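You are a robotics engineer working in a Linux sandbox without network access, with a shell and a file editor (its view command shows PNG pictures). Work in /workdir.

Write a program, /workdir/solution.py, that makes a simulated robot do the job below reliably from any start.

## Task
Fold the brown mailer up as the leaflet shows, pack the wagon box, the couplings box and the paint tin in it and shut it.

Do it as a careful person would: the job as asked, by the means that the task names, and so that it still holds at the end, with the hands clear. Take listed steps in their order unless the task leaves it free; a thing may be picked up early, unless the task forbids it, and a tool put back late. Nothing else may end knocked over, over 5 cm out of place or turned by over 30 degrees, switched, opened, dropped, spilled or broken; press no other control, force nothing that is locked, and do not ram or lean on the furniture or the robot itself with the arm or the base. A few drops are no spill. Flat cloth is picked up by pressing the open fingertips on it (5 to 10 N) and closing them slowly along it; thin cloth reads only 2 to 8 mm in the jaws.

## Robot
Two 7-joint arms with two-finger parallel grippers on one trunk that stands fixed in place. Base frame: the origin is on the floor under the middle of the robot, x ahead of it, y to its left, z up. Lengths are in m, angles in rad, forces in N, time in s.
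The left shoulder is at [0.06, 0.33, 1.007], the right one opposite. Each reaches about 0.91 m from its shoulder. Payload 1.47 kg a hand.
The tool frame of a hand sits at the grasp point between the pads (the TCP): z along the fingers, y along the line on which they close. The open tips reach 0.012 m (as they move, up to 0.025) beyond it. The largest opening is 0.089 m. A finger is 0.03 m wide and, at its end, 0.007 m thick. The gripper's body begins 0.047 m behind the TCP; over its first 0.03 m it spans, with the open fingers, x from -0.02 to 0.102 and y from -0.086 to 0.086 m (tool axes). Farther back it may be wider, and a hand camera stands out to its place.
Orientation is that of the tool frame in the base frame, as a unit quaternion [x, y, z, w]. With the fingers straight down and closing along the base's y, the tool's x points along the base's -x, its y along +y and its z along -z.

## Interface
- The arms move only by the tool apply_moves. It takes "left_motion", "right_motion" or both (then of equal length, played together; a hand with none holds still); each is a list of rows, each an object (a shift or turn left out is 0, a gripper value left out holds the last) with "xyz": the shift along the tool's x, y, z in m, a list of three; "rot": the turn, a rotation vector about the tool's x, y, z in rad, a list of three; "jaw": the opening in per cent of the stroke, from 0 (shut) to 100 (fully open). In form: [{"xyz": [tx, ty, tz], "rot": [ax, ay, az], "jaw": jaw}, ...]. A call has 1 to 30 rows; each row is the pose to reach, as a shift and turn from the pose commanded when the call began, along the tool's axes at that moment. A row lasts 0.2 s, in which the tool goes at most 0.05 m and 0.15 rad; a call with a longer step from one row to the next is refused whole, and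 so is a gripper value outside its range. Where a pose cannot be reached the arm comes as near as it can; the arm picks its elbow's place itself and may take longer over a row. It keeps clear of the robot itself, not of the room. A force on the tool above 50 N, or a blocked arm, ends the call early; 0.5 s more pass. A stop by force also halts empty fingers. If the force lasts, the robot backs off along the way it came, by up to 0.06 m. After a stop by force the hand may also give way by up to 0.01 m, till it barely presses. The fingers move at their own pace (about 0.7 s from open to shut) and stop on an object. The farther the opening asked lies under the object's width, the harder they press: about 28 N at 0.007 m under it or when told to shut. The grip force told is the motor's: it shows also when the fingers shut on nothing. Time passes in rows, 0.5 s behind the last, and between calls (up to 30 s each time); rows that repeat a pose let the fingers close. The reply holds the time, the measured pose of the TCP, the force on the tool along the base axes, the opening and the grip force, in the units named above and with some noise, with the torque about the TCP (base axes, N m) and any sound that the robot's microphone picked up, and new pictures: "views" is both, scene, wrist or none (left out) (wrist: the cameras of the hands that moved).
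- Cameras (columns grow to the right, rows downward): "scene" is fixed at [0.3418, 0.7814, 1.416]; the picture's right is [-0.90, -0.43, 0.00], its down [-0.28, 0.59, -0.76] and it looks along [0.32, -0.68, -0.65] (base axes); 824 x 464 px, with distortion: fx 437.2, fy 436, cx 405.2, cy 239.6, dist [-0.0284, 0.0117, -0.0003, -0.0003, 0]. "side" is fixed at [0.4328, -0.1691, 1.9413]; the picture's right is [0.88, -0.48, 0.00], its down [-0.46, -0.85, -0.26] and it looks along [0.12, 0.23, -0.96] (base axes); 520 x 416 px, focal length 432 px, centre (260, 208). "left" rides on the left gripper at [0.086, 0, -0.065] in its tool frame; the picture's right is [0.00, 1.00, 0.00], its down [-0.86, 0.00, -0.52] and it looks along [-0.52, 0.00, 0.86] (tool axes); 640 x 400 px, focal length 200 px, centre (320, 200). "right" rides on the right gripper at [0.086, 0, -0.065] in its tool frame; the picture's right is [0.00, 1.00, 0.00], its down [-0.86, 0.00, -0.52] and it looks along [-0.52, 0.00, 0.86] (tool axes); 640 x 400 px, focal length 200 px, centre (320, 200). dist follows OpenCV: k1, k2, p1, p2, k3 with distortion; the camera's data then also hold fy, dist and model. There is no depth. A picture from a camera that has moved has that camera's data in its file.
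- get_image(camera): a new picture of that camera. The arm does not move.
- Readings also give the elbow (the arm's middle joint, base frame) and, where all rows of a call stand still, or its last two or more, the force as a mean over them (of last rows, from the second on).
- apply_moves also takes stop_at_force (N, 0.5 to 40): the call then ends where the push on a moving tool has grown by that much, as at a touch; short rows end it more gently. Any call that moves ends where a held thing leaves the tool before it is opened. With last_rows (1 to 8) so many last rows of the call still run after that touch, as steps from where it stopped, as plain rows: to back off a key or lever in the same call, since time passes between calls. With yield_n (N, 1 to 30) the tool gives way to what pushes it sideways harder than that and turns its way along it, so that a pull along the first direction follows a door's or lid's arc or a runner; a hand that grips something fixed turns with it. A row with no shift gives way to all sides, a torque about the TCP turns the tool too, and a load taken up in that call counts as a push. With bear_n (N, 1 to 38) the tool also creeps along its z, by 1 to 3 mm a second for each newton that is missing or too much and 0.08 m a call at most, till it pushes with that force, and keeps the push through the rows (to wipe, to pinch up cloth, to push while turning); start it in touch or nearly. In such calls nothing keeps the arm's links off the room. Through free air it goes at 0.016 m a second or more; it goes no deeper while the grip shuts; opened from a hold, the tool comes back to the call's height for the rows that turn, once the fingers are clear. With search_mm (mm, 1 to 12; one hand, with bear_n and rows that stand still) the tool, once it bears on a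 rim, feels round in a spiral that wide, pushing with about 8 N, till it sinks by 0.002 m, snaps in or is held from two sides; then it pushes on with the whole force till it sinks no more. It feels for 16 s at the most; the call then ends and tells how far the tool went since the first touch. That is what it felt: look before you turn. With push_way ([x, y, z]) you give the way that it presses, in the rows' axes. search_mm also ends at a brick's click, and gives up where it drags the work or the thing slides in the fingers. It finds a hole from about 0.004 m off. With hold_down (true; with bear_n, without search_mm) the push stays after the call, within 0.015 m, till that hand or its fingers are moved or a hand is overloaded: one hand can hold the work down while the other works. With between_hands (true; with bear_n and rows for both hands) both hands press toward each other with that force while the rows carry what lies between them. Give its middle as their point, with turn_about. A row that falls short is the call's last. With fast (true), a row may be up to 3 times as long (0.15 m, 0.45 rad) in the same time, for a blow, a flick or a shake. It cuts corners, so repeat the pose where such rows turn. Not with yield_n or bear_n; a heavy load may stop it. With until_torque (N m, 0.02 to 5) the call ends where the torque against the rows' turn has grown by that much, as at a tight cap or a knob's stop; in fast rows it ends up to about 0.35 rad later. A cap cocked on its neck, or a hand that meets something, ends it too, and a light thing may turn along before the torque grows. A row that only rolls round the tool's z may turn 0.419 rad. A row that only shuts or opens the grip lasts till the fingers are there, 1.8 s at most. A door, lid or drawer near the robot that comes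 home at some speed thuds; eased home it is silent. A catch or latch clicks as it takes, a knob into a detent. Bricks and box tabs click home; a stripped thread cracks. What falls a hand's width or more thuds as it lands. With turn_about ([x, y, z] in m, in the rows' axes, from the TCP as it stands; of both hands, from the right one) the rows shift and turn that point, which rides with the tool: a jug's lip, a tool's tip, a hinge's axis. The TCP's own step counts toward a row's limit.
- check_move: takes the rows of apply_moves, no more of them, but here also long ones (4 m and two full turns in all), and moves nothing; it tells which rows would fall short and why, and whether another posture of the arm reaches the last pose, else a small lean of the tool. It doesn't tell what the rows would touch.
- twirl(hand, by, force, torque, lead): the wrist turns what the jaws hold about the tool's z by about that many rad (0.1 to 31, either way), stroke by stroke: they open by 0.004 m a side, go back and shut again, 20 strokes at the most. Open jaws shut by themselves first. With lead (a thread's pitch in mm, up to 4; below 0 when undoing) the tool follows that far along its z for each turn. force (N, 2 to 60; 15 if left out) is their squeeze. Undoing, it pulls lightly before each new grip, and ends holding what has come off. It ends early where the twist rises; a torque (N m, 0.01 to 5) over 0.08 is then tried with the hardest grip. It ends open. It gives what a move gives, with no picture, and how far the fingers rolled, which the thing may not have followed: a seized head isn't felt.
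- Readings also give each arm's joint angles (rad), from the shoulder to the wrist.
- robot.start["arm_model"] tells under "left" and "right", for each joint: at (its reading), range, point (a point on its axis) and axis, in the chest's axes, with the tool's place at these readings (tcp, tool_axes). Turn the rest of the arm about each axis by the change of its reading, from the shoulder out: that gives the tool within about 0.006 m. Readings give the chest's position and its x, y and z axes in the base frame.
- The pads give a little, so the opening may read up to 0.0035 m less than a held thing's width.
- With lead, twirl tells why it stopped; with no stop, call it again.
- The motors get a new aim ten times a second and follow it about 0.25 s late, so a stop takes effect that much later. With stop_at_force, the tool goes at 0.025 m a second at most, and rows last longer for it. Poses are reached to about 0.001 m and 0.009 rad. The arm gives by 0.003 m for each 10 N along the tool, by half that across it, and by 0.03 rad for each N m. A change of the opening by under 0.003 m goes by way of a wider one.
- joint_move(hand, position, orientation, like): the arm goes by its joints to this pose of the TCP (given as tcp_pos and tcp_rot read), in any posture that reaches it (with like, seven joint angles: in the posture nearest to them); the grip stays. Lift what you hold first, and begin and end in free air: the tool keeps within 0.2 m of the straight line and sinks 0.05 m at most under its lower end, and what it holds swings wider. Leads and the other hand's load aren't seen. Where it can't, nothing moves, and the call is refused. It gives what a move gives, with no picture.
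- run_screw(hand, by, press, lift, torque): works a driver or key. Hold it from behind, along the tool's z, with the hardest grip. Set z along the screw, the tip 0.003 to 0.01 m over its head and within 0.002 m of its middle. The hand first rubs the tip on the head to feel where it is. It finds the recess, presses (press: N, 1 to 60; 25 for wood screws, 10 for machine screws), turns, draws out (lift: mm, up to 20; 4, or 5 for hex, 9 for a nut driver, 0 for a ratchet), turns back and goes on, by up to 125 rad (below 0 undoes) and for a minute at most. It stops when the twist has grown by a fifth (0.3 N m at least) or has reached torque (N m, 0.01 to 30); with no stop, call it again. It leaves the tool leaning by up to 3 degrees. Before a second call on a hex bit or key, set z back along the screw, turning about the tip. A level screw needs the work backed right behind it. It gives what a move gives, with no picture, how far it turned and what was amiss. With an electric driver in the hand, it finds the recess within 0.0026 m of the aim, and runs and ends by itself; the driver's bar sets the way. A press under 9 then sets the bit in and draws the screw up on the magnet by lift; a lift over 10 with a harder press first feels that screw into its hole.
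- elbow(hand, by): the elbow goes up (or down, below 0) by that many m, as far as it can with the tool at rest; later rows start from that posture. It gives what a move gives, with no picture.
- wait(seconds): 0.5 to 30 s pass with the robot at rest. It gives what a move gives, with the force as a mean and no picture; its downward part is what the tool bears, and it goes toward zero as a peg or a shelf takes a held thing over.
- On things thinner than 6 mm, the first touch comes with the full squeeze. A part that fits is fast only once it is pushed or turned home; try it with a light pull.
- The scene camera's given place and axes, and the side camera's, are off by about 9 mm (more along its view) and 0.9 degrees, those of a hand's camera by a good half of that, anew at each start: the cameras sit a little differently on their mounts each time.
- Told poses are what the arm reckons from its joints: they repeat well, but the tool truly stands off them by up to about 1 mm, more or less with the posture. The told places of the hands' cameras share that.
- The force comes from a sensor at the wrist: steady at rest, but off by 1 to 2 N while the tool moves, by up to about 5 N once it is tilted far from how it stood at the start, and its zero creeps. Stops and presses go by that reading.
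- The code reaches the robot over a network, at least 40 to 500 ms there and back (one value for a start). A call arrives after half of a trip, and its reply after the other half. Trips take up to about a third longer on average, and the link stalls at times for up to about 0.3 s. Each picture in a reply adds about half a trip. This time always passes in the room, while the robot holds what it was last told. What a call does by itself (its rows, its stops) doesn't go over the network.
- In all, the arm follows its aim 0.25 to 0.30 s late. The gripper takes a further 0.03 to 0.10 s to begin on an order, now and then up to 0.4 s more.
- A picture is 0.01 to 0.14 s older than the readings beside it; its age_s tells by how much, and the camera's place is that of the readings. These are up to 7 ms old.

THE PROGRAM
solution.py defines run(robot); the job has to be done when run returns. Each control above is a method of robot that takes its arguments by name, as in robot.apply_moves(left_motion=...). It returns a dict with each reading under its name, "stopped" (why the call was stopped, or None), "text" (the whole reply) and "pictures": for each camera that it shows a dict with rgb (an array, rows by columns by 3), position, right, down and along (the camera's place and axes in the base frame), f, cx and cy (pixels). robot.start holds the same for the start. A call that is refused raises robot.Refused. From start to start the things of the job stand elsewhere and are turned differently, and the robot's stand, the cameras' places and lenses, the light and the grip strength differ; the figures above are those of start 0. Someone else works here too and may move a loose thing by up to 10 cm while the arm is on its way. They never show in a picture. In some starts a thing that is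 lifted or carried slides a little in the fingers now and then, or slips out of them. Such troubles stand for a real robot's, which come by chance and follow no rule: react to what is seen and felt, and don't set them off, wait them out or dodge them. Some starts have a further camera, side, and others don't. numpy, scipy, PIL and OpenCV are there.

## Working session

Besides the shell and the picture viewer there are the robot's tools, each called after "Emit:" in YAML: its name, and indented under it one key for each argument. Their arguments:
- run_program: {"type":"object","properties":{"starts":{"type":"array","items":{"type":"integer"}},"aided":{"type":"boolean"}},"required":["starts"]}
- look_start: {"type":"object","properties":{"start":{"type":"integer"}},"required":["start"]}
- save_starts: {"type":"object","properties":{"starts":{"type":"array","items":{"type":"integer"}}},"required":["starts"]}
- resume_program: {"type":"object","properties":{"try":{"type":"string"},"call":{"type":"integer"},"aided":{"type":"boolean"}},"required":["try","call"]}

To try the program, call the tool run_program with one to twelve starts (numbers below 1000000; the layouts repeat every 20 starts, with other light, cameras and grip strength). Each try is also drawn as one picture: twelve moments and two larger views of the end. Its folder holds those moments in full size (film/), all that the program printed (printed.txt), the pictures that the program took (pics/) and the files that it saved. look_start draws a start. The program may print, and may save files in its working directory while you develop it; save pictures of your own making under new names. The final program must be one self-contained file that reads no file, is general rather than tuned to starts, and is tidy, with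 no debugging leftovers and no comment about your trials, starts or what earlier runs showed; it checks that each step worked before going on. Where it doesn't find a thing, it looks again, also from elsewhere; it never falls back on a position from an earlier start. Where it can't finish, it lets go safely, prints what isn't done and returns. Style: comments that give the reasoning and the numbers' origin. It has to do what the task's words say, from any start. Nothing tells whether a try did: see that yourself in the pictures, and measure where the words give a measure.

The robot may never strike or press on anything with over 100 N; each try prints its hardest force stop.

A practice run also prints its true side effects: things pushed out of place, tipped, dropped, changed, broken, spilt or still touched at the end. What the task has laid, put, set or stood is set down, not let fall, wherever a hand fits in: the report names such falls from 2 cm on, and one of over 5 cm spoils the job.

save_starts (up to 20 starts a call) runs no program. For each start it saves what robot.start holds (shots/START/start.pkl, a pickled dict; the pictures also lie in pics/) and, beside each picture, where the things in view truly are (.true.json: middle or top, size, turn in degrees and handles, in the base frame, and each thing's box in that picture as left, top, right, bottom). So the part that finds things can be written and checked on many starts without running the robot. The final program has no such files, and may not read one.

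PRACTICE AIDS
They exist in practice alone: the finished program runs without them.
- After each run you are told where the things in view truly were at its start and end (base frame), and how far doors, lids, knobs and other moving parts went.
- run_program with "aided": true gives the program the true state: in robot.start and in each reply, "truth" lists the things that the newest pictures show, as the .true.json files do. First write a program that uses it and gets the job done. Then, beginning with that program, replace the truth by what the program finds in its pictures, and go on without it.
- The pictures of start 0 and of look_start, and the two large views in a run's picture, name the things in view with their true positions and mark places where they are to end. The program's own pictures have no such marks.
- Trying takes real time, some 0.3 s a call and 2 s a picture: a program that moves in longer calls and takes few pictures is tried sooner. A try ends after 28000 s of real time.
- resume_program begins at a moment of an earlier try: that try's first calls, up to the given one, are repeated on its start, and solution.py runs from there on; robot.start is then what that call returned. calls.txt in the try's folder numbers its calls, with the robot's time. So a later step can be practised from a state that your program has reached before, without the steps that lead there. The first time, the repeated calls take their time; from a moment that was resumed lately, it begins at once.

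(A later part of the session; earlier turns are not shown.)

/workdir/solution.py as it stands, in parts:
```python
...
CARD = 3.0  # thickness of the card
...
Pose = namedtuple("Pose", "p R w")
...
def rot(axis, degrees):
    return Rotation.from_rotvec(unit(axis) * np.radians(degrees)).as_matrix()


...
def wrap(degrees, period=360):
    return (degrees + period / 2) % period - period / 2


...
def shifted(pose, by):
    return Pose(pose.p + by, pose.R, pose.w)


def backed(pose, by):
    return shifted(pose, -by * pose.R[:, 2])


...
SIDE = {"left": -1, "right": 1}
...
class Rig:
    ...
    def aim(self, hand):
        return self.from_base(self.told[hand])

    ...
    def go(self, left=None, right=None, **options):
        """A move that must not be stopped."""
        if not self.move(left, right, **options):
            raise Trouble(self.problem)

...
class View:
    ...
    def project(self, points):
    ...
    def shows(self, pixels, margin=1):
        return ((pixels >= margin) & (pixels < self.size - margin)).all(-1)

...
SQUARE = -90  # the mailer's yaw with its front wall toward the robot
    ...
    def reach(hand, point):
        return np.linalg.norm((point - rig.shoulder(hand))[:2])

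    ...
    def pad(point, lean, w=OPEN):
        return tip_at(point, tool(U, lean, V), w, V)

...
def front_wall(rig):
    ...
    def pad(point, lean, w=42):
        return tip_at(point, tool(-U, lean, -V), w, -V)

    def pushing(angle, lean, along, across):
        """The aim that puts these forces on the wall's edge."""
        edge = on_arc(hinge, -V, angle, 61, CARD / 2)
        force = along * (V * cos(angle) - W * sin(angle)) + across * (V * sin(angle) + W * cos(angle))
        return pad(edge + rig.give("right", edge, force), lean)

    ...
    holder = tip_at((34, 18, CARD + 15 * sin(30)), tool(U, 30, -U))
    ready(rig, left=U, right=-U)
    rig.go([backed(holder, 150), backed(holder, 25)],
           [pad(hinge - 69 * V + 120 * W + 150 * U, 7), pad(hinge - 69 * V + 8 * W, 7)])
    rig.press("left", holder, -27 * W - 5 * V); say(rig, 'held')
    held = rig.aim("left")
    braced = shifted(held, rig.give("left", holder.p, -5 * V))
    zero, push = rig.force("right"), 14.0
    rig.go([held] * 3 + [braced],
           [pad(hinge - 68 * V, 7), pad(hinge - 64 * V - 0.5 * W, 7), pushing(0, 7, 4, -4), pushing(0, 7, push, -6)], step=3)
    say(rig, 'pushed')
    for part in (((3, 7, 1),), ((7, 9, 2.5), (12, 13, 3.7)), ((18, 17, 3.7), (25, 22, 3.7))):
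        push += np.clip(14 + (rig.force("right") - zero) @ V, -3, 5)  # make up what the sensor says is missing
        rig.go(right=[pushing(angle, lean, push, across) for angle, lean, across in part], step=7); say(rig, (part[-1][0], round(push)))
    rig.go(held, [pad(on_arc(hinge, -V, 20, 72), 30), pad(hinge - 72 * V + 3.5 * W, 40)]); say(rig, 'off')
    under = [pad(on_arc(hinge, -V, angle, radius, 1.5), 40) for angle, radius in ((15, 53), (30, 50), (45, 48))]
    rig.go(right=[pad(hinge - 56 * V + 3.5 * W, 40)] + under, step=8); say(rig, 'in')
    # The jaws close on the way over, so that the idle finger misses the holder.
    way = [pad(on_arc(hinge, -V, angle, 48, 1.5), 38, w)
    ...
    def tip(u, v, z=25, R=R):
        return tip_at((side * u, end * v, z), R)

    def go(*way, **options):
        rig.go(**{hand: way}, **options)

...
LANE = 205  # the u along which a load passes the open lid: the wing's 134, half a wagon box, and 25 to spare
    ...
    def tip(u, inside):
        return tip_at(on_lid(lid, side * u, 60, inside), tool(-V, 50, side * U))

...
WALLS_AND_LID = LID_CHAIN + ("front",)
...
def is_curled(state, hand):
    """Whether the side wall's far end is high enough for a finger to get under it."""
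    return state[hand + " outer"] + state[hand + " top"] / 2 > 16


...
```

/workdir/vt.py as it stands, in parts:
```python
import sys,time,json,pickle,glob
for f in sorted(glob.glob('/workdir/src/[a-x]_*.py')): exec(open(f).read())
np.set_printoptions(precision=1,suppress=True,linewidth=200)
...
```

```bash
cd /workdir && grep -A3 "^share 0.6" runs/060_*/log.txt | cut -c1-210; ./mk final; awk 'length>120{print FNR": "length": "$0}' solution.py; ./mk
```

```text
runs/060_start48/log.txt:share 0.67 [7538]
runs/060_start48/log.txt-share 0.7 [15067]
runs/060_start48/log.txt-share 0.75 [15118]
runs/060_start48/log.txt-LOOK v45 t=604 (429,127,740.0,-88) err[-3.1 -1.2  0.6] front=89 back=83 lid=61 tuck=79 lfe=79 lbe=78 lo=89 lt=91 li=100 rfe=84 rbe=83 ro=92 rt=81 ri=99
--
runs/060_start53/log.txt:share 0.69 [3769, 3511]
runs/060_start53/log.txt:share 0.67 [7458, 6463]
runs/060_start53/log.txt-share 0.81 [7495]
runs/060_start53/log.txt-LOOK v51 t=723 (433,147,740.0,-89) err[ 1.2 -0.2  0.1] front=87 back=86 lid=89 tuck=134 lfe=90 lbe=91 lo=89 lt=81 li=99 lw=59 rfe=83 rbe=89 ro=89 rt=81 ri=99 rw=58
runs/060_start53/log.txt-STEP put the wings in call=308 t=723
built 1556 lines 20:39:19
408: 128:         self.votes = cv2.resize(np.clip(4 * self.card * brown - 2.2, -1, 1), None, fx=0.5, fy=0.5, interpolation=cv2.INTER_AREA)
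423: 121:             x, y = x * radial + 2 * p1 * x * y + p2 * (r + 2 * x * x), y * radial + p1 * (r + 2 * y * y) + 2 * p2 * x * y
424: 127:         return np.stack([picture["cx"] - 0.5 + picture["f"] * x, picture["cy"] - 0.5 + picture.get("fy", picture["f"]) * y], 1)
528: 127:         return np.concatenate([((view.project(points[index] + faces[index] * face[:, None] * CARD / 2) - step) * normal).sum(1)
566: 135:         _, score, _, at = cv2.minMaxLoc(cv2.matchTemplate(card, np.float32(shape / shape.sum() - border / border.sum()), cv2.TM_CCORR))
620: 122:         if area < 40 or not 0.3 < area * scale ** 2 / (thing.size[0] * thing.size[1]) < 8 or not view.shows(pixels).all():
668: 121:             room += [(rig.origin + rig.axes @ point)[0] - table_edge, reach(hand, point) - 240, 780 - reach(hand, point)]
794: 125:            [pad(hinge - 68 * V, 7), pad(hinge - 64 * V - 0.5 * W, 7), pushing(0, 7, 4, -4), pushing(0, 7, push, -6)], step=3)
825: 123:     rig.go(*[[Pose(rot(W, turn * t) @ pose.p + shift * t, rot(W, turn * t) @ pose.R, pose.w) for t in (0.25, 0.5, 0.75, 1)]
856: 127:     go(tip(122, 80, R=straight), tip(125, 58, R=straight), tip(115, 40), tip(95, 20), tip(75, 17), *[tip(60, 29)] * 8, step=14)
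913: 122:     go((213, 0, 4), (213, 6, 8), (212, 14, 15), (210, 22, 22), (207, 30, 30), (203, 38, 35), (198, 46, 38), (191, 55, 40),
1081: 121:     """Sweep a wing round its crease at u = 82 to 110 degrees. The other hand takes the lid by the tuck, and keeps it."""
1155: 122:     rig.go(**{hand: [shifted(pose, SIDE[hand] * 70 * U + 60 * W), backed(pose, 30), pose] for hand, pose in wide.items()})
1156: 121:     go((lid - 3, 102, 60, 114, 38), (lid - 3, 101, 54, 98, 36), (lid - 2, 99, 50, 85, 32), (lid, 96, 48, 76, 28), step=8)
1325: 124:         """Look into the tray, if asked, and over the table on the right, from more places until these things have shown."""
1348: 125:         return np.hypot(self.state["x"] - x, self.state["y"] - y) < distance and abs(wrap(self.state["yaw"] - SQUARE)) < turn
1429: 123:         self.attempt(act, lambda state: is_curled(state, "left"), WALLS_AND_LID + chain, (-V, V), dict.fromkeys(chain, 20))
1436: 121:         self.attempt(act, lambda state: state["lid"] < state["back"] - 12, WALLS_AND_LID, (V, -V), dict(lid=42, tuck=60))
built 1640 lines 20:39:20
```

```bash
cd /workdir && python3 - <<'E'
import glob
F={f:open(f).read() for f in glob.glob('src/[a-x]_*.py')}
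def rep(a,b):
    hit=[f for f in F if a in F[f]]; assert len(hit)==1 and F[hit[0]].count(a)==1,a
    F[hit[0]]=F[hit[0]].replace(a,b)
rep('''        self.votes = cv2.resize(np.clip(4 * self.card * brown - 2.2, -1, 1), None, fx=0.5, fy=0.5, interpolation=cv2.INTER_AREA)
''','''        votes = np.clip(4 * self.card * brown - 2.2, -1, 1)  # 1 for card, -1 for anything else
        self.votes = cv2.resize(votes, None, fx=0.5, fy=0.5, interpolation=cv2.INTER_AREA)
''')
rep('''            x, y = x * radial + 2 * p1 * x * y + p2 * (r + 2 * x * x), y * radial + p1 * (r + 2 * y * y) + 2 * p2 * x * y
        return np.stack([picture["cx"] - 0.5 + picture["f"] * x, picture["cy"] - 0.5 + picture.get("fy", picture["f"]) * y], 1)
''','''            x, y = (x * radial + 2 * p1 * x * y + p2 * (r + 2 * x * x),
                    y * radial + p1 * (r + 2 * y * y) + 2 * p2 * x * y)
        return np.stack([picture["cx"] + picture["f"] * x, picture["cy"] + picture.get("fy", picture["f"]) * y], 1) - 0.5
''')
rep('''        return np.concatenate([((view.project(points[index] + faces[index] * face[:, None] * CARD / 2) - step) * normal).sum(1)
                               for view, (index, face, normal, step) in zip(views, found)])
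''','''        return np.concatenate([
            ((view.project(points[index] + faces[index] * face[:, None] * CARD / 2) - step) * normal).sum(1)
            for view, (index, face, normal, step) in zip(views, found)])
''')
rep('''        _, score, _, at = cv2.minMaxLoc(cv2.matchTemplate(card, np.float32(shape / shape.sum() - border / border.sum()), cv2.TM_CCORR))
''','''        pattern = np.float32(shape / shape.sum() - border / border.sum())
        _, score, _, at = cv2.minMaxLoc(cv2.matchTemplate(card, pattern, cv2.TM_CCORR))
''')
rep('''        if area < 40 or not 0.3 < area * scale ** 2 / (thing.size[0] * thing.size[1]) < 8 or not view.shows(pixels).all():
''','''        ratio = area * scale ** 2 / (thing.size[0] * thing.size[1])  # to its top; its sides may show too
        if area < 40 or not 0.3 < ratio < 8 or not view.shows(pixels).all():
''')
rep('''            room += [(rig.origin + rig.axes @ point)[0] - table_edge, reach(hand, point) - 240, 780 - reach(hand, point)]
''','''            distance = reach(hand, point)
            room += [(rig.origin + rig.axes @ point)[0] - table_edge, distance - 240, 780 - distance]
''')
rep('''    rig.go([held] * 3 + [braced],
           [pad(hinge - 68 * V, 7), pad(hinge - 64 * V - 0.5 * W, 7), pushing(0, 7, 4, -4), pushing(0, 7, push, -6)], step=3)
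''','''    way = [pad(hinge - 68 * V, 7), pad(hinge - 64 * V - 0.5 * W, 7), pushing(0, 7, 4, -4), pushing(0, 7, push, -6)]
    rig.go([held] * 3 + [braced], way, step=3)
''')
rep('''    rig.go(*[[Pose(rot(W, turn * t) @ pose.p + shift * t, rot(W, turn * t) @ pose.R, pose.w) for t in (0.25, 0.5, 0.75, 1)]
             for pose in (rig.aim("left"), rig.aim("right"))], step=25)
''','''    rig.go(*[[Pose(rot(W, turn * t) @ pose.p + shift * t, rot(W, turn * t) @ pose.R, pose.w)
              for t in (0.25, 0.5, 0.75, 1)] for pose in (rig.aim("left"), rig.aim("right"))], step=25)
''')
rep('''tip(95, 20), tip(75, 17), *[tip(60, 29)] * 8, step=14)''','''tip(95, 20), tip(75, 17),
       *[tip(60, 29)] * 8, step=14)''')
rep(''' (198, 46, 38), (191, 55, 40),
       step=10)''',''' (198, 46, 38),
       (191, 55, 40), step=10)''')
rep('''to 110 degrees. The other hand takes the lid by the tuck, and keeps it."""''','''to 110 degrees. The other hand takes the lid by the
    tuck, and keeps it."""''')
rep('''    rig.go(**{hand: [shifted(pose, SIDE[hand] * 70 * U + 60 * W), backed(pose, 30), pose] for hand, pose in wide.items()})''','''    rig.go(**{hand: [shifted(pose, SIDE[hand] * 70 * U + 60 * W), backed(pose, 30), pose]
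              for hand, pose in wide.items()})''')
rep(''' (lid - 2, 99, 50, 85, 32), (lid, 96, 48, 76, 28), step=8)''',''' (lid - 2, 99, 50, 85, 32),
       (lid, 96, 48, 76, 28), step=8)''')
rep('''"""Look into the tray, if asked, and over the table on the right, from more places until these things have shown."""''','''"""Look into the tray, if asked, and over the table, from more places until these things have shown."""''')
rep('''        return np.hypot(self.state["x"] - x, self.state["y"] - y) < distance and abs(wrap(self.state["yaw"] - SQUARE)) < turn
''','''        state = self.state
        return np.hypot(state["x"] - x, state["y"] - y) < distance and abs(wrap(state["yaw"] - SQUARE)) < turn
''')
rep('''is_curled(state, "left"), WALLS_AND_LID + chain,''','''is_curled(state, "left"),
                     WALLS_AND_LID + chain,''')
rep('''state["back"] - 12, WALLS_AND_LID,''','''state["back"] - 12,
                     WALLS_AND_LID,''')
for f in F: open(f,'w').write(F[f])
E
./mk final; awk 'length>120{print FNR": "length": "$0}' solution.py; ./mk;  python3 smoke.py | tail -2
```

```text
built 1569 lines 20:39:54
426: 121:         return np.stack([picture["cx"] + picture["f"] * x, picture["cy"] + picture.get("fy", picture["f"]) * y], 1) - 0.5
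built 1653 lines 20:39:54
The mailer is folded, packed and shut.
609.1999999999997
```

Emit:
run_program:
  starts: [74,69,60,61,64,66,71,72,75,77,79,73]
  aided: true

```text
start 74: the program ran to its end; ended at 834 s after 353 calls; force stops 0; side effects: none; picture: runs/061_start74/film.png
truly, at the start (base frame, m): brown mailer middle [0.345, 0.206, 0.741], turned -93.0 degrees; wagon box middle [0.627, -0.017, 0.761], turned 22.0 degrees; brown mailer inside top [0.349, 0.206, 0.743], turned -93.0 degrees; couplings box middle [0.662, -0.09, 0.756], turned 11.0 degrees; paint tin middle [0.666, -0.168, 0.761], turned 18.0 degrees; brown mailer back wall middle [0.432, 0.201, 0.741], turned to -0.0 degrees (shut 90.0, open 0.0); brown mailer left back ear middle [0.437, 0.316, 0.741], turned to 0.0 degrees (shut 90.0, open 0.0); brown mailer lid middle [0.517, 0.196, 0.741], turned to -0.0 degrees (shut 90.0, open 0.0); brown mailer right inner wall middle [0.334, 0.015, 0.741], turned to 0.0 degrees (shut 90.0, open 0.0); brown mailer right back ear middle [0.424, 0.086, 0.741], turned to 0.0 degrees (shut 90.0, open 0.0); brown mailer left outer wall middle [0.352, 0.33, 0.741], turned to -0.0 degrees (shut 90.0, open 0.0); brown mailer left lid wing middle [0.524, 0.3, 0.741], turned to 0.0 degrees (shut 90.0, open 0.0); brown mailer right wall top middle [0.336, 0.049, 0.741], turned to 0.0 degrees (shut 90.0, open 0.0); goods board middle [0.651, -0.089, 0.743], turned 18.0 degrees; brown mailer right outer wall middle [0.338, 0.082, 0.741], turned to -0.0 degrees (shut 90.0, open 0.0); brown mailer front wall middle [0.259, 0.211, 0.741], turned to -0.0 degrees (shut 90.0, open 0.0)
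truly, at the end (base frame, m): brown mailer middle [0.394, 0.129, 0.741], turned -89.0 degrees; wagon box middle [0.371, 0.154, 0.758], turned 89.0 degrees; brown mailer inside top [0.398, 0.129, 0.743], turned -89.0 degrees; couplings box middle [0.416, 0.154, 0.753], turned 90.0 degrees; paint tin middle [0.39, 0.074, 0.758], turned 92.0 degrees; brown mailer right wall top middle [0.396, 0.038, 0.802], turned to 92.0 degrees (shut 90.0, open 0.0); brown mailer left wall top middle [0.392, 0.219, 0.802], turned to 93.1 degrees (shut 90.0, open 0.0); brown mailer right outer wall middle [0.397, 0.035, 0.772], turned to 89.5 degrees (shut 90.0, open 0.0); brown mailer left back ear middle [0.424, 0.219, 0.771], turned to 89.5 degrees (shut 90.0, open 0.0); brown mailer right lid wing middle [0.399, 0.046, 0.778], turned to 89.0 degrees (shut 90.0, open 0.0); brown mailer right back ear middle [0.429, 0.039, 0.771], turned to 89.5 degrees (shut 90.0, open 0.0); brown mailer left outer wall middle [0.392, 0.222, 0.772], turned to 89.5 degrees (shut 90.0, open 0.0); brown mailer right inner wall middle [0.396, 0.042, 0.772], turned to 87.3 degrees (shut 90.0, open 0.0); brown mailer left lid wing middle [0.396, 0.211, 0.778], turned to 89.0 degrees (shut 90.0, open 0.0); brown mailer right front ear middle [0.363, 0.038, 0.772], turned to 89.5 degrees (shut 90.0, open 0.0); brown mailer left inner wall middle [0.392, 0.215, 0.772], turned to 86.2 degrees (shut 90.0, open 0.0)
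truly, parts that move: brown mailer back wall turns from 90 (shut) to 0 (open) degrees: -0 at the start, -0 to 130.7 on the way, 88.8 at the end; brown mailer left back ear turns from 90 (shut) to 0 (open) degrees: 0 at the start, 0 to 148.7 on the way, 89.5 at the end; brown mailer lid turns from 90 (shut) to 0 (open) degrees: -0 at the start, -52.3 to 93.6 on the way, 93.6 at the end; brown mailer right inner wall turns from 90 (shut) to 0 (open) degrees: 0 at the start, 0 to 109.9 on the way, 87.3 at the end; brown mailer right back ear turns from 90 (shut) to 0 (open) degrees: 0 at the start, 0 to 145.6 on the way, 89.5 at the end; brown mailer left outer wall turns from 90 (shut) to 0 (open) degrees: -0 at the start, -0 to 90.3 on the way, 89.5 at the end; brown mailer left lid wing turns from 90 (shut) to 0 (open) degrees: 0 at the start, -0.4 to 112.1 on the way, 89 at the end; brown mailer right wall top turns from 90 (shut) to 0 (open) degrees: 0 at the start, 0 to 98.5 on the way, 92 at the end
The mailer is folded, packed and shut.

start 69: the program ran to its end; ended at 987 s after 449 calls; force stops 0; side effects: none; picture: runs/061_start69/film.png
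truly, at the start (base frame, m): brown mailer middle [0.689, 0.263, 0.741], turned 122.0 degrees; wagon box middle [0.609, -0.276, 0.761], turned -175.0 degrees; brown mailer inside top [0.686, 0.26, 0.743], turned 122.0 degrees; couplings box middle [0.598, -0.196, 0.756], turned 174.0 degrees; paint tin middle [0.617, -0.121, 0.761], turned -179.0 degrees; brown mailer right lid wing middle [0.487, 0.259, 0.741], turned to 0.0 degrees (shut 90.0, open 0.0); brown mailer right back ear middle [0.555, 0.314, 0.741], turned to 0.0 degrees (shut 90.0, open 0.0); brown mailer lid middle [0.543, 0.171, 0.741], turned to -0.0 degrees (shut 90.0, open 0.0); brown mailer tuck flap middle [0.474, 0.127, 0.741], turned to -0.0 degrees (shut 90.0, open 0.0); brown mailer back wall middle [0.615, 0.216, 0.741], turned to -0.0 degrees (shut 90.0, open 0.0); brown mailer right outer wall middle [0.623, 0.368, 0.741], turned to -0.0 degrees (shut 90.0, open 0.0); brown mailer right wall top middle [0.605, 0.396, 0.741], turned to 0.0 degrees (shut 90.0, open 0.0); brown mailer right inner wall middle [0.587, 0.424, 0.741], turned to 0.0 degrees (shut 90.0, open 0.0); brown mailer left lid wing middle [0.598, 0.082, 0.741], turned to 0.0 degrees (shut 90.0, open 0.0); brown mailer left back ear middle [0.678, 0.12, 0.741], turned to 0.0 degrees (shut 90.0, open 0.0); brown mailer right front ear middle [0.7, 0.405, 0.741], turned to -0.0 degrees (shut 90.0, open 0.0)
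truly, at the end (base frame, m): brown mailer middle [0.472, 0.125, 0.741], turned -85.0 degrees; wagon box middle [0.455, 0.145, 0.758], turned -86.0 degrees; brown mailer inside top [0.476, 0.125, 0.743], turned -85.0 degrees; couplings box middle [0.501, 0.149, 0.753], turned -87.0 degrees; paint tin middle [0.478, 0.074, 0.758], turned -109.0 degrees; brown mailer right wall top middle [0.479, 0.035, 0.803], turned to 81.0 degrees (shut 90.0, open 0.0); brown mailer left wall top middle [0.465, 0.215, 0.803], turned to 82.3 degrees (shut 90.0, open 0.0); brown mailer left back ear middle [0.499, 0.218, 0.772], turned to 89.5 degrees (shut 90.0, open 0.0); brown mailer right outer wall middle [0.48, 0.032, 0.772], turned to 89.6 degrees (shut 90.0, open 0.0); brown mailer right lid wing middle [0.485, 0.043, 0.778], turned to 89.0 degrees (shut 90.0, open 0.0); brown mailer right back ear middle [0.513, 0.038, 0.772], turned to 89.5 degrees (shut 90.0, open 0.0); brown mailer right inner wall middle [0.479, 0.039, 0.774], turned to 98.3 degrees (shut 90.0, open 0.0); brown mailer right front ear middle [0.445, 0.032, 0.773], turned to 89.4 degrees (shut 90.0, open 0.0); brown mailer left outer wall middle [0.465, 0.218, 0.772], turned to 89.5 degrees (shut 90.0, open 0.0); brown mailer left lid wing middle [0.472, 0.208, 0.778], turned to 89.0 degrees (shut 90.0, open 0.0); brown mailer left inner wall middle [0.466, 0.211, 0.773], turned to 97.0 degrees (shut 90.0, open 0.0)
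truly, parts that move: brown mailer right lid wing turns from 90 (shut) to 0 (open) degrees: 0 at the start, 0 to 111.5 on the way, 89 at the end; brown mailer right back ear turns from 90 (shut) to 0 (open) degrees: 0 at the start, 0 to 146 on the way, 89.5 at the end; brown mailer lid turns from 90 (shut) to 0 (open) degrees: -0 at the start, -51.4 to 96 on the way, 96 at the end; brown mailer tuck flap turns from 90 (shut) to 0 (open) degrees: -0 at the start, -0 to 112.8 on the way, 82.6 at the end; brown mailer back wall turns from 90 (shut) to 0 (open) degrees: -0 at the start, -0.2 to 133.8 on the way, 85.7 at the end; brown mailer right outer wall turns from 90 (shut) to 0 (open) degrees: -0 at the start, -0.2 to 90.4 on the way, 89.6 at the end; brown mailer right wall top turns from 90 (shut) to 0 (open) degrees: 0 at the start, -0.1 to 87.6 on the way, 81 at the end; brown mailer right inner wall turns from 90 (shut) to 0 (open) degrees: 0 at the start, 0 to 110 on the way, 98.3 at the end
Broke off: the left hand fell short
Broke off: the fingers met something over the wagon box
The mailer is folded, packed and shut.

start 60: the program ran to its end; ended at 802 s after 377 calls; force stops 0; side effects: none; picture: runs/061_start60/film.png
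truly, at the start (base frame, m): brown mailer middle [0.564, 0.237, 0.741], turned -76.0 degrees; wagon box middle [0.673, -0.213, 0.761], turned 163.0 degrees; brown mailer inside top [0.568, 0.238, 0.743], turned -76.0 degrees; couplings box middle [0.693, -0.134, 0.756], turned 152.0 degrees; paint tin middle [0.739, -0.072, 0.761], turned 159.0 degrees; brown mailer front wall middle [0.48, 0.216, 0.741], turned to 0.0 degrees (shut 90.0, open 0.0); brown mailer right front ear middle [0.508, 0.105, 0.741], turned to -0.0 degrees (shut 90.0, open 0.0); brown mailer left front ear middle [0.454, 0.328, 0.741], turned to -0.0 degrees (shut 90.0, open 0.0); brown mailer right outer wall middle [0.593, 0.116, 0.741], turned to -0.0 degrees (shut 90.0, open 0.0); brown mailer left outer wall middle [0.535, 0.357, 0.741], turned to -0.0 degrees (shut 90.0, open 0.0); brown mailer right wall top middle [0.601, 0.083, 0.741], turned to 0.0 degrees (shut 90.0, open 0.0); brown mailer back wall middle [0.649, 0.257, 0.741], turned to -0.0 degrees (shut 90.0, open 0.0); brown mailer left wall top middle [0.527, 0.39, 0.741], turned to 0.0 degrees (shut 90.0, open 0.0); brown mailer right inner wall middle [0.609, 0.051, 0.741], turned to 0.0 degrees (shut 90.0, open 0.0); goods board middle [0.7, -0.143, 0.743], turned 159.0 degrees; brown mailer right back ear middle [0.675, 0.145, 0.741], turned to 0.0 degrees (shut 90.0, open 0.0)
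truly, at the end (base frame, m): brown mailer middle [0.428, 0.126, 0.741], turned -87.0 degrees; wagon box middle [0.414, 0.147, 0.758], turned -87.0 degrees; brown mailer inside top [0.432, 0.126, 0.743], turned -87.0 degrees; couplings box middle [0.46, 0.149, 0.753], turned -87.0 degrees; paint tin middle [0.432, 0.074, 0.758], turned -130.0 degrees; brown mailer right wall top middle [0.433, 0.036, 0.802], turned to 91.0 degrees (shut 90.0, open 0.0); brown mailer left wall top middle [0.423, 0.216, 0.802], turned to 92.4 degrees (shut 90.0, open 0.0); brown mailer right outer wall middle [0.433, 0.033, 0.772], turned to 89.5 degrees (shut 90.0, open 0.0); brown mailer right lid wing middle [0.434, 0.044, 0.778], turned to 89.0 degrees (shut 90.0, open 0.0); brown mailer left back ear middle [0.455, 0.218, 0.771], turned to 89.5 degrees (shut 90.0, open 0.0); brown mailer right back ear middle [0.464, 0.038, 0.771], turned to 89.5 degrees (shut 90.0, open 0.0); brown mailer right inner wall middle [0.432, 0.04, 0.772], turned to 88.3 degrees (shut 90.0, open 0.0); brown mailer left outer wall middle [0.423, 0.22, 0.772], turned to 89.5 degrees (shut 90.0, open 0.0); brown mailer right front ear middle [0.399, 0.034, 0.772], turned to 89.5 degrees (shut 90.0, open 0.0); brown mailer left lid wing middle [0.425, 0.209, 0.778], turned to 89.0 degrees (shut 90.0, open 0.0); brown mailer left inner wall middle [0.423, 0.212, 0.772], turned to 86.9 degrees (shut 90.0, open 0.0)
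truly, parts that move: brown mailer front wall turns from 90 (shut) to 0 (open) degrees: 0 at the start, -0.9 to 133.8 on the way, 86.3 at the end; brown mailer right front ear turns from 90 (shut) to 0 (open) degrees: -0 at the start, -0 to 149.8 on the way, 89.5 at the end; brown mailer left front ear turns from 90 (shut) to 0 (open) degrees: -0 at the start, -0 to 150.7 on the way, 89.5 at the end; brown mailer right outer wall turns from 90 (shut) to 0 (open) degrees: -0 at the start, -0.1 to 90.4 on the way, 89.5 at the end; brown mailer left outer wall turns from 90 (shut) to 0 (open) degrees: -0 at the start, -0 to 90.1 on the way, 89.5 at the end; brown mailer right wall top turns from 90 (shut) to 0 (open) degrees: 0 at the start, 0 to 99.5 on the way, 91 at the end; brown mailer back wall turns from 90 (shut) to 0 (open) degrees: -0 at the start, -0 to 133 on the way, 89.9 at the end; brown mailer left wall top turns from 90 (shut) to 0 (open) degrees: 0 at the start, 0 to 95.6 on the way, 92.4 at the end
Broke off: stopped in row 6 (right hand): the force on the tool changed by as much as was asked; the commanded pose now lies on the row's line, as far along as the tool got
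The mailer is folded, packed and shut.

start 61: the program ran to its end; ended at 728 s after 354 calls; force stops 0; side effects: none; picture: runs/061_start61/film.png
truly, at the start (base frame, m): brown mailer middle [0.458, 0.211, 0.741], turned -105.0 degrees; wagon box middle [0.652, -0.15, 0.761], turned -11.0 degrees; brown mailer inside top [0.462, 0.21, 0.743], turned -105.0 degrees; couplings box middle [0.641, -0.23, 0.756], turned -22.0 degrees; paint tin middle [0.602, -0.298, 0.761], turned -15.0 degrees; brown mailer front wall middle [0.375, 0.233, 0.741], turned to 0.0 degrees (shut 90.0, open 0.0); brown mailer right front ear middle [0.346, 0.121, 0.741], turned to -0.0 degrees (shut 90.0, open 0.0); brown mailer right outer wall middle [0.427, 0.091, 0.741], turned to -0.0 degrees (shut 90.0, open 0.0); brown mailer left front ear middle [0.405, 0.343, 0.741], turned to -0.0 degrees (shut 90.0, open 0.0); brown mailer back wall middle [0.543, 0.188, 0.741], turned to -0.0 degrees (shut 90.0, open 0.0); brown mailer left outer wall middle [0.49, 0.331, 0.741], turned to -0.0 degrees (shut 90.0, open 0.0); brown mailer right inner wall middle [0.41, 0.026, 0.741], turned to 0.0 degrees (shut 90.0, open 0.0); brown mailer right wall top middle [0.418, 0.058, 0.741], turned to 0.0 degrees (shut 90.0, open 0.0); goods board middle [0.632, -0.223, 0.743], turned -15.0 degrees; brown mailer right back ear middle [0.512, 0.078, 0.741], turned to 0.0 degrees (shut 90.0, open 0.0); brown mailer left wall top middle [0.499, 0.363, 0.741], turned to 0.0 degrees (shut 90.0, open 0.0)
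truly, at the end (base frame, m): brown mailer middle [0.406, 0.166, 0.741], turned -88.0 degrees; wagon box middle [0.388, 0.188, 0.758], turned 92.0 degrees; couplings box middle [0.437, 0.191, 0.753], turned 92.0 degrees; paint tin middle [0.411, 0.114, 0.758], turned 67.0 degrees; brown mailer right wall top middle [0.41, 0.076, 0.803], turned to 89.5 degrees (shut 90.0, open 0.0); brown mailer left wall top middle [0.402, 0.257, 0.802], turned to 90.7 degrees (shut 90.0, open 0.0); brown mailer right outer wall middle [0.41, 0.073, 0.772], turned to 89.5 degrees (shut 90.0, open 0.0); brown mailer left back ear middle [0.435, 0.258, 0.772], turned to 89.5 degrees (shut 90.0, open 0.0); brown mailer right lid wing middle [0.414, 0.084, 0.778], turned to 89.0 degrees (shut 90.0, open 0.0); brown mailer right back ear middle [0.443, 0.078, 0.772], turned to 89.5 degrees (shut 90.0, open 0.0); brown mailer right inner wall middle [0.409, 0.08, 0.773], turned to 89.8 degrees (shut 90.0, open 0.0); brown mailer left outer wall middle [0.402, 0.26, 0.772], turned to 89.5 degrees (shut 90.0, open 0.0); brown mailer right front ear middle [0.375, 0.075, 0.773], turned to 89.4 degrees (shut 90.0, open 0.0); brown mailer left lid wing middle [0.408, 0.249, 0.778], turned to 89.0 degrees (shut 90.0, open 0.0); brown mailer left inner wall middle [0.402, 0.253, 0.772], turned to 88.7 degrees (shut 90.0, open 0.0); brown mailer left front ear middle [0.368, 0.255, 0.773], turned to 89.4 degrees (shut 90.0, open 0.0)
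truly, parts that move: brown mailer front wall turns from 90 (shut) to 0 (open) degrees: 0 at the start, 0 to 131.4 on the way, 84.7 at the end; brown mailer right front ear turns from 90 (shut) to 0 (open) degrees: -0 at the start, -0 to 148 on the way, 89.4 at the end; brown mailer right outer wall turns from 90 (shut) to 0 (open) degrees: -0 at the start, -0.1 to 90.3 on the way, 89.5 at the end; brown mailer left front ear turns from 90 (shut) to 0 (open) degrees: -0 at the start, -0 to 150.6 on the way, 89.4 at the end; brown mailer back wall turns from 90 (shut) to 0 (open) degrees: -0 at the start, -0 to 131.2 on the way, 87 at the end; brown mailer left outer wall turns from 90 (shut) to 0 (open) degrees: -0 at the start, -0 to 90.3 on the way, 89.5 at the end; brown mailer right inner wall turns from 90 (shut) to 0 (open) degrees: 0 at the start, 0 to 107.8 on the way, 89.8 at the end; brown mailer right wall top turns from 90 (shut) to 0 (open) degrees: 0 at the start, 0 to 99.3 on the way, 89.5 at the end
Broke off: stopped in row 16 (right hand): the held thing left the tool; the commanded pose is now the measured one
The mailer is folded, packed and shut.

start 64: the program ran to its end; ended at 712 s after 332 calls; force stops 0; side effects: none; picture: runs/061_start64/film.png
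truly, at the start (base frame, m): brown mailer middle [0.45, 0.115, 0.741], turned -64.0 degrees; wagon box middle [0.698, -0.181, 0.761], turned -59.0 degrees; brown mailer inside top [0.453, 0.116, 0.743], turned -64.0 degrees; couplings box middle [0.632, -0.226, 0.756], turned -70.0 degrees; paint tin middle [0.556, -0.243, 0.761], turned -63.0 degrees; brown mailer back wall middle [0.528, 0.153, 0.741], turned to -0.0 degrees (shut 90.0, open 0.0); brown mailer right back ear middle [0.577, 0.049, 0.741], turned to 0.0 degrees (shut 90.0, open 0.0); brown mailer right outer wall middle [0.504, 0.003, 0.741], turned to -0.0 degrees (shut 90.0, open 0.0); brown mailer front wall middle [0.372, 0.077, 0.741], turned to 0.0 degrees (shut 90.0, open 0.0); brown mailer right wall top middle [0.519, -0.027, 0.741], turned to 0.0 degrees (shut 90.0, open 0.0); brown mailer lid middle [0.605, 0.19, 0.741], turned to -0.0 degrees (shut 90.0, open 0.0); brown mailer left back ear middle [0.476, 0.255, 0.741], turned to 0.0 degrees (shut 90.0, open 0.0); brown mailer right front ear middle [0.423, -0.026, 0.741], turned to -0.0 degrees (shut 90.0, open 0.0); brown mailer left outer wall middle [0.395, 0.226, 0.741], turned to -0.0 degrees (shut 90.0, open 0.0); brown mailer right lid wing middle [0.651, 0.096, 0.741], turned to 0.0 degrees (shut 90.0, open 0.0); brown mailer right inner wall middle [0.533, -0.057, 0.741], turned to 0.0 degrees (shut 90.0, open 0.0)
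truly, at the end (base frame, m): brown mailer middle [0.393, 0.134, 0.741], turned -93.0 degrees; wagon box middle [0.372, 0.159, 0.758], turned 86.0 degrees; brown mailer inside top [0.397, 0.133, 0.743], turned -93.0 degrees; couplings box middle [0.417, 0.157, 0.753], turned 86.0 degrees; paint tin middle [0.387, 0.084, 0.758], turned 14.0 degrees; brown mailer left wall top middle [0.398, 0.224, 0.802], turned to 94.5 degrees (shut 90.0, open 0.0); brown mailer right wall top middle [0.388, 0.044, 0.802], turned to 93.3 degrees (shut 90.0, open 0.0); brown mailer right back ear middle [0.419, 0.042, 0.771], turned to 89.5 degrees (shut 90.0, open 0.0); brown mailer left outer wall middle [0.398, 0.227, 0.772], turned to 89.6 degrees (shut 90.0, open 0.0); brown mailer left lid wing middle [0.4, 0.216, 0.779], turned to 88.9 degrees (shut 90.0, open 0.0); brown mailer right outer wall middle [0.387, 0.04, 0.772], turned to 89.5 degrees (shut 90.0, open 0.0); brown mailer left back ear middle [0.43, 0.222, 0.771], turned to 89.5 degrees (shut 90.0, open 0.0); brown mailer right lid wing middle [0.39, 0.051, 0.779], turned to 88.9 degrees (shut 90.0, open 0.0); brown mailer left inner wall middle [0.398, 0.22, 0.772], turned to 84.8 degrees (shut 90.0, open 0.0); brown mailer left front ear middle [0.364, 0.226, 0.773], turned to 89.5 degrees (shut 90.0, open 0.0); brown mailer right inner wall middle [0.388, 0.047, 0.772], turned to 86.0 degrees (shut 90.0, open 0.0)
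truly, parts that move: brown mailer back wall turns from 90 (shut) to 0 (open) degrees: -0 at the start, -0 to 134.4 on the way, 89.6 at the end; brown mailer right back ear turns from 90 (shut) to 0 (open) degrees: 0 at the start, -0.3 to 145.8 on the way, 89.5 at the end; brown mailer right outer wall turns from 90 (shut) to 0 (open) degrees: -0 at the start, -0.1 to 90.4 on the way, 89.5 at the end; brown mailer front wall turns from 90 (shut) to 0 (open) degrees: 0 at the start, 0 to 133.9 on the way, 85.3 at the end; brown mailer right wall top turns from 90 (shut) to 0 (open) degrees: 0 at the start, 0 to 98.7 on the way, 93.3 at the end; brown mailer lid turns from 90 (shut) to 0 (open) degrees: -0 at the start, -53.6 to 91.9 on the way, 91.9 at the end; brown mailer left back ear turns from 90 (shut) to 0 (open) degrees: 0 at the start, -0.3 to 148 on the way, 89.5 at the end; brown mailer right front ear turns from 90 (shut) to 0 (open) degrees: -0 at the start, -0 to 151.4 on the way, 89.5 at the end
The mailer is folded, packed and shut.

start 66: the program ran to its end; ended at 734 s after 355 calls; force stops 1, the hardest at 50 N; side effects: none; picture: runs/061_start66/film.png
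truly, at the start (base frame, m): brown mailer middle [0.377, 0.12, 0.741], turned -99.0 degrees; wagon box middle [0.621, -0.155, 0.761], turned -22.0 degrees; brown mailer inside top [0.381, 0.119, 0.743], turned -99.0 degrees; couplings box middle [0.595, -0.231, 0.756], turned -33.0 degrees; paint tin middle [0.545, -0.29, 0.761], turned -26.0 degrees; brown mailer left back ear middle [0.479, 0.22, 0.741], turned to 0.0 degrees (shut 90.0, open 0.0); brown mailer left outer wall middle [0.396, 0.243, 0.741], turned to -0.0 degrees (shut 90.0, open 0.0); brown mailer back wall middle [0.463, 0.107, 0.741], turned to -0.0 degrees (shut 90.0, open 0.0); brown mailer left wall top middle [0.401, 0.276, 0.741], turned to 0.0 degrees (shut 90.0, open 0.0); brown mailer left inner wall middle [0.406, 0.309, 0.741], turned to 0.0 degrees (shut 90.0, open 0.0); brown mailer left lid wing middle [0.564, 0.197, 0.741], turned to 0.0 degrees (shut 90.0, open 0.0); brown mailer left front ear middle [0.31, 0.247, 0.741], turned to -0.0 degrees (shut 90.0, open 0.0); brown mailer front wall middle [0.291, 0.133, 0.741], turned to 0.0 degrees (shut 90.0, open 0.0); brown mailer lid middle [0.547, 0.093, 0.741], turned to -0.0 degrees (shut 90.0, open 0.0); brown mailer right back ear middle [0.444, -0.007, 0.741], turned to 0.0 degrees (shut 90.0, open 0.0); brown mailer right outer wall middle [0.358, -0.003, 0.741], turned to -0.0 degrees (shut 90.0, open 0.0)
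truly, at the end (base frame, m): brown mailer middle [0.396, 0.129, 0.741], turned -89.0 degrees; wagon box middle [0.377, 0.152, 0.758], turned 91.0 degrees; brown mailer inside top [0.4, 0.129, 0.743], turned -89.0 degrees; couplings box middle [0.425, 0.152, 0.753], turned 91.0 degrees; paint tin middle [0.399, 0.077, 0.758], turned 62.0 degrees; brown mailer right wall top middle [0.398, 0.039, 0.802], turned to 90.5 degrees (shut 90.0, open 0.0); brown mailer left wall top middle [0.395, 0.22, 0.802], turned to 91.8 degrees (shut 90.0, open 0.0); brown mailer right outer wall middle [0.398, 0.036, 0.772], turned to 89.5 degrees (shut 90.0, open 0.0); brown mailer left back ear middle [0.428, 0.22, 0.772], turned to 89.5 degrees (shut 90.0, open 0.0); brown mailer right back ear middle [0.431, 0.04, 0.772], turned to 89.5 degrees (shut 90.0, open 0.0); brown mailer right lid wing middle [0.402, 0.047, 0.778], turned to 89.0 degrees (shut 90.0, open 0.0); brown mailer left outer wall middle [0.395, 0.223, 0.772], turned to 89.5 degrees (shut 90.0, open 0.0); brown mailer right inner wall middle [0.398, 0.043, 0.772], turned to 88.8 degrees (shut 90.0, open 0.0); brown mailer left lid wing middle [0.399, 0.212, 0.778], turned to 89.0 degrees (shut 90.0, open 0.0); brown mailer right front ear middle [0.364, 0.039, 0.773], turned to 89.4 degrees (shut 90.0, open 0.0); brown mailer left inner wall middle [0.395, 0.216, 0.772], turned to 87.5 degrees (shut 90.0, open 0.0)
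truly, parts that move: brown mailer left back ear turns from 90 (shut) to 0 (open) degrees: 0 at the start, 0 to 148.1 on the way, 89.5 at the end; brown mailer left outer wall turns from 90 (shut) to 0 (open) degrees: -0 at the start, -0.1 to 90.4 on the way, 89.5 at the end; brown mailer back wall turns from 90 (shut) to 0 (open) degrees: -0 at the start, -0 to 132.6 on the way, 87.9 at the end; brown mailer left wall top turns from 90 (shut) to 0 (open) degrees: 0 at the start, 0 to 94.2 on the way, 91.8 at the end; brown mailer left inner wall turns from 90 (shut) to 0 (open) degrees: 0 at the start, 0 to 103.3 on the way, 87.5 at the end; brown mailer left lid wing turns from 90 (shut) to 0 (open) degrees: 0 at the start, 0 to 112.1 on the way, 89 at the end; brown mailer left front ear turns from 90 (shut) to 0 (open) degrees: -0 at the start, -0.1 to 148.5 on the way, 89.4 at the end; brown mailer front wall turns from 90 (shut) to 0 (open) degrees: 0 at the start, 0 to 133.5 on the way, 84.6 at the end
The mailer is folded, packed and shut.

start 71: the program ran to its end; ended at 737 s after 341 calls; force stops 0; side effects: none; picture: runs/061_start71/film.png
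truly, at the start (base frame, m): brown mailer middle [0.383, 0.084, 0.741], turned -88.0 degrees; wagon box middle [0.456, -0.352, 0.761], turned -163.0 degrees; brown mailer inside top [0.387, 0.084, 0.743], turned -88.0 degrees; couplings box middle [0.428, -0.276, 0.756], turned -174.0 degrees; paint tin middle [0.431, -0.199, 0.761], turned -167.0 degrees; goods board middle [0.439, -0.279, 0.743], turned -167.0 degrees; brown mailer right outer wall middle [0.388, -0.04, 0.741], turned to -0.0 degrees (shut 90.0, open 0.0); brown mailer back wall middle [0.47, 0.087, 0.741], turned to -0.0 degrees (shut 90.0, open 0.0); brown mailer front wall middle [0.296, 0.081, 0.741], turned to 0.0 degrees (shut 90.0, open 0.0); brown mailer right back ear middle [0.473, -0.028, 0.741], turned to 0.0 degrees (shut 90.0, open 0.0); brown mailer right front ear middle [0.302, -0.034, 0.741], turned to -0.0 degrees (shut 90.0, open 0.0); brown mailer right wall top middle [0.389, -0.074, 0.741], turned to 0.0 degrees (shut 90.0, open 0.0); brown mailer right inner wall middle [0.39, -0.107, 0.741], turned to 0.0 degrees (shut 90.0, open 0.0); brown mailer left outer wall middle [0.379, 0.208, 0.741], turned to -0.0 degrees (shut 90.0, open 0.0); brown mailer left back ear middle [0.465, 0.202, 0.741], turned to 0.0 degrees (shut 90.0, open 0.0); brown mailer lid middle [0.556, 0.09, 0.741], turned to -0.0 degrees (shut 90.0, open 0.0)
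truly, at the end (base frame, m): brown mailer middle [0.405, 0.135, 0.741], turned -90.0 degrees; wagon box middle [0.389, 0.158, 0.758], turned -90.0 degrees; brown mailer inside top [0.409, 0.135, 0.743], turned -90.0 degrees; couplings box middle [0.43, 0.154, 0.753], turned -90.0 degrees; paint tin middle [0.406, 0.082, 0.758], turned -96.0 degrees; brown mailer right wall top middle [0.405, 0.044, 0.803], turned to 88.9 degrees (shut 90.0, open 0.0); brown mailer left wall top middle [0.405, 0.225, 0.803], turned to 90.3 degrees (shut 90.0, open 0.0); brown mailer right outer wall middle [0.405, 0.041, 0.772], turned to 89.5 degrees (shut 90.0, open 0.0); brown mailer right back ear middle [0.437, 0.044, 0.771], turned to 89.5 degrees (shut 90.0, open 0.0); brown mailer right lid wing middle [0.408, 0.052, 0.778], turned to 89.0 degrees (shut 90.0, open 0.0); brown mailer left back ear middle [0.437, 0.225, 0.771], turned to 89.5 degrees (shut 90.0, open 0.0); brown mailer left outer wall middle [0.405, 0.228, 0.772], turned to 89.5 degrees (shut 90.0, open 0.0); brown mailer right inner wall middle [0.405, 0.048, 0.773], turned to 90.5 degrees (shut 90.0, open 0.0); brown mailer left lid wing middle [0.408, 0.217, 0.778], turned to 89.0 degrees (shut 90.0, open 0.0); brown mailer right front ear middle [0.372, 0.044, 0.772], turned to 89.5 degrees (shut 90.0, open 0.0); brown mailer left inner wall middle [0.405, 0.221, 0.772], turned to 89.0 degrees (shut 90.0, open 0.0)
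truly, parts that move: brown mailer right outer wall turns from 90 (shut) to 0 (open) degrees: -0 at the start, -0.1 to 90.4 on the way, 89.5 at the end; brown mailer back wall turns from 90 (shut) to 0 (open) degrees: -0 at the start, -0 to 129.3 on the way, 88.9 at the end; brown mailer front wall turns from 90 (shut) to 0 (open) degrees: 0 at the start, 0 to 134.1 on the way, 86.9 at the end; brown mailer right back ear turns from 90 (shut) to 0 (open) degrees: 0 at the start, 0 to 146.3 on the way, 89.5 at the end; brown mailer right front ear turns from 90 (shut) to 0 (open) degrees: -0 at the start, -0.1 to 152.4 on the way, 89.5 at the end; brown mailer right wall top turns from 90 (shut) to 0 (open) degrees: 0 at the start, 0 to 99.1 on the way, 88.9 at the end; brown mailer right inner wall turns from 90 (shut) to 0 (open) degrees: 0 at the start, 0 to 108.4 on the way, 90.5 at the end; brown mailer left outer wall turns from 90 (shut) to 0 (open) degrees: -0 at the start, -0 to 90.4 on the way, 89.5 at the end
The mailer is folded, packed and shut.

start 72: the program ran to its end; ended at 683 s after 333 calls; force stops 0; side effects: none; picture: runs/061_start72/film.png
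truly, at the start (base frame, m): brown mailer middle [0.374, 0.158, 0.741], turned -105.0 degrees; wagon box middle [0.585, -0.089, 0.761], turned 19.0 degrees; brown mailer inside top [0.378, 0.157, 0.743], turned -105.0 degrees; couplings box middle [0.615, -0.164, 0.756], turned 8.0 degrees; paint tin middle [0.615, -0.242, 0.761], turned 15.0 degrees; brown mailer back wall middle [0.458, 0.135, 0.741], turned to -0.0 degrees (shut 90.0, open 0.0); brown mailer left back ear middle [0.487, 0.246, 0.741], turned to 0.0 degrees (shut 90.0, open 0.0); brown mailer left outer wall middle [0.407, 0.278, 0.741], turned to -0.0 degrees (shut 90.0, open 0.0); brown mailer lid middle [0.541, 0.113, 0.741], turned to -0.0 degrees (shut 90.0, open 0.0); brown mailer front wall middle [0.291, 0.181, 0.741], turned to 0.0 degrees (shut 90.0, open 0.0); brown mailer left wall top middle [0.416, 0.31, 0.741], turned to 0.0 degrees (shut 90.0, open 0.0); brown mailer left lid wing middle [0.569, 0.213, 0.741], turned to 0.0 degrees (shut 90.0, open 0.0); brown mailer right back ear middle [0.426, 0.025, 0.741], turned to 0.0 degrees (shut 90.0, open 0.0); brown mailer right outer wall middle [0.341, 0.039, 0.741], turned to -0.0 degrees (shut 90.0, open 0.0); brown mailer left front ear middle [0.322, 0.292, 0.741], turned to -0.0 degrees (shut 90.0, open 0.0); brown mailer left inner wall middle [0.425, 0.343, 0.741], turned to 0.0 degrees (shut 90.0, open 0.0)
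truly, at the end (base frame, m): brown mailer middle [0.41, 0.161, 0.741], turned -90.0 degrees; wagon box middle [0.395, 0.183, 0.758], turned 90.0 degrees; brown mailer inside top [0.414, 0.161, 0.743], turned -90.0 degrees; brown mailer right wall top middle [0.411, 0.071, 0.802], turned to 93.5 degrees (shut 90.0, open 0.0); brown mailer left wall top middle [0.41, 0.251, 0.802], turned to 94.7 degrees (shut 90.0, open 0.0); brown mailer right outer wall middle [0.411, 0.068, 0.772], turned to 89.5 degrees (shut 90.0, open 0.0); brown mailer right lid wing middle [0.413, 0.079, 0.779], turned to 88.9 degrees (shut 90.0, open 0.0); brown mailer right back ear middle [0.443, 0.071, 0.771], turned to 89.5 degrees (shut 90.0, open 0.0); brown mailer right inner wall middle [0.411, 0.075, 0.772], turned to 85.9 degrees (shut 90.0, open 0.0); brown mailer right front ear middle [0.377, 0.071, 0.772], turned to 89.5 degrees (shut 90.0, open 0.0); brown mailer left back ear middle [0.442, 0.251, 0.771], turned to 89.5 degrees (shut 90.0, open 0.0); brown mailer left outer wall middle [0.41, 0.255, 0.772], turned to 89.5 degrees (shut 90.0, open 0.0); brown mailer left lid wing middle [0.412, 0.244, 0.779], turned to 88.9 degrees (shut 90.0, open 0.0); brown mailer left inner wall middle [0.41, 0.248, 0.772], turned to 84.6 degrees (shut 90.0, open 0.0); brown mailer left front ear middle [0.376, 0.251, 0.772], turned to 89.5 degrees (shut 90.0, open 0.0); brown mailer lid middle [0.413, 0.161, 0.801], turned to 92.2 degrees (shut 90.0, open 0.0)
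truly, parts that move: brown mailer back wall turns from 90 (shut) to 0 (open) degrees: -0 at the start, -0 to 133.2 on the way, 88.9 at the end; brown mailer left back ear turns from 90 (shut) to 0 (open) degrees: 0 at the start, 0 to 145.8 on the way, 89.5 at the end; brown mailer left outer wall turns from 90 (shut) to 0 (open) degrees: -0 at the start, -0 to 90.3 on the way, 89.5 at the end; brown mailer lid turns from 90 (shut) to 0 (open) degrees: -0 at the start, -52.2 to 92.2 on the way, 92.2 at the end; brown mailer front wall turns from 90 (shut) to 0 (open) degrees: 0 at the start, 0 to 135 on the way, 86.1 at the end; brown mailer left wall top turns from 90 (shut) to 0 (open) degrees: 0 at the start, 0 to 95.8 on the way, 94.7 at the end; brown mailer left lid wing turns from 90 (shut) to 0 (open) degrees: 0 at the start, 0 to 111.2 on the way, 88.9 at the end; brown mailer right back ear turns from 90 (shut) to 0 (open) degrees: 0 at the start, 0 to 148 on the way, 89.5 at the end
The mailer is folded, packed and shut.

start 75: the program ran to its end; ended at 699 s after 336 calls; force stops 0; side effects: none; picture: runs/061_start75/film.png
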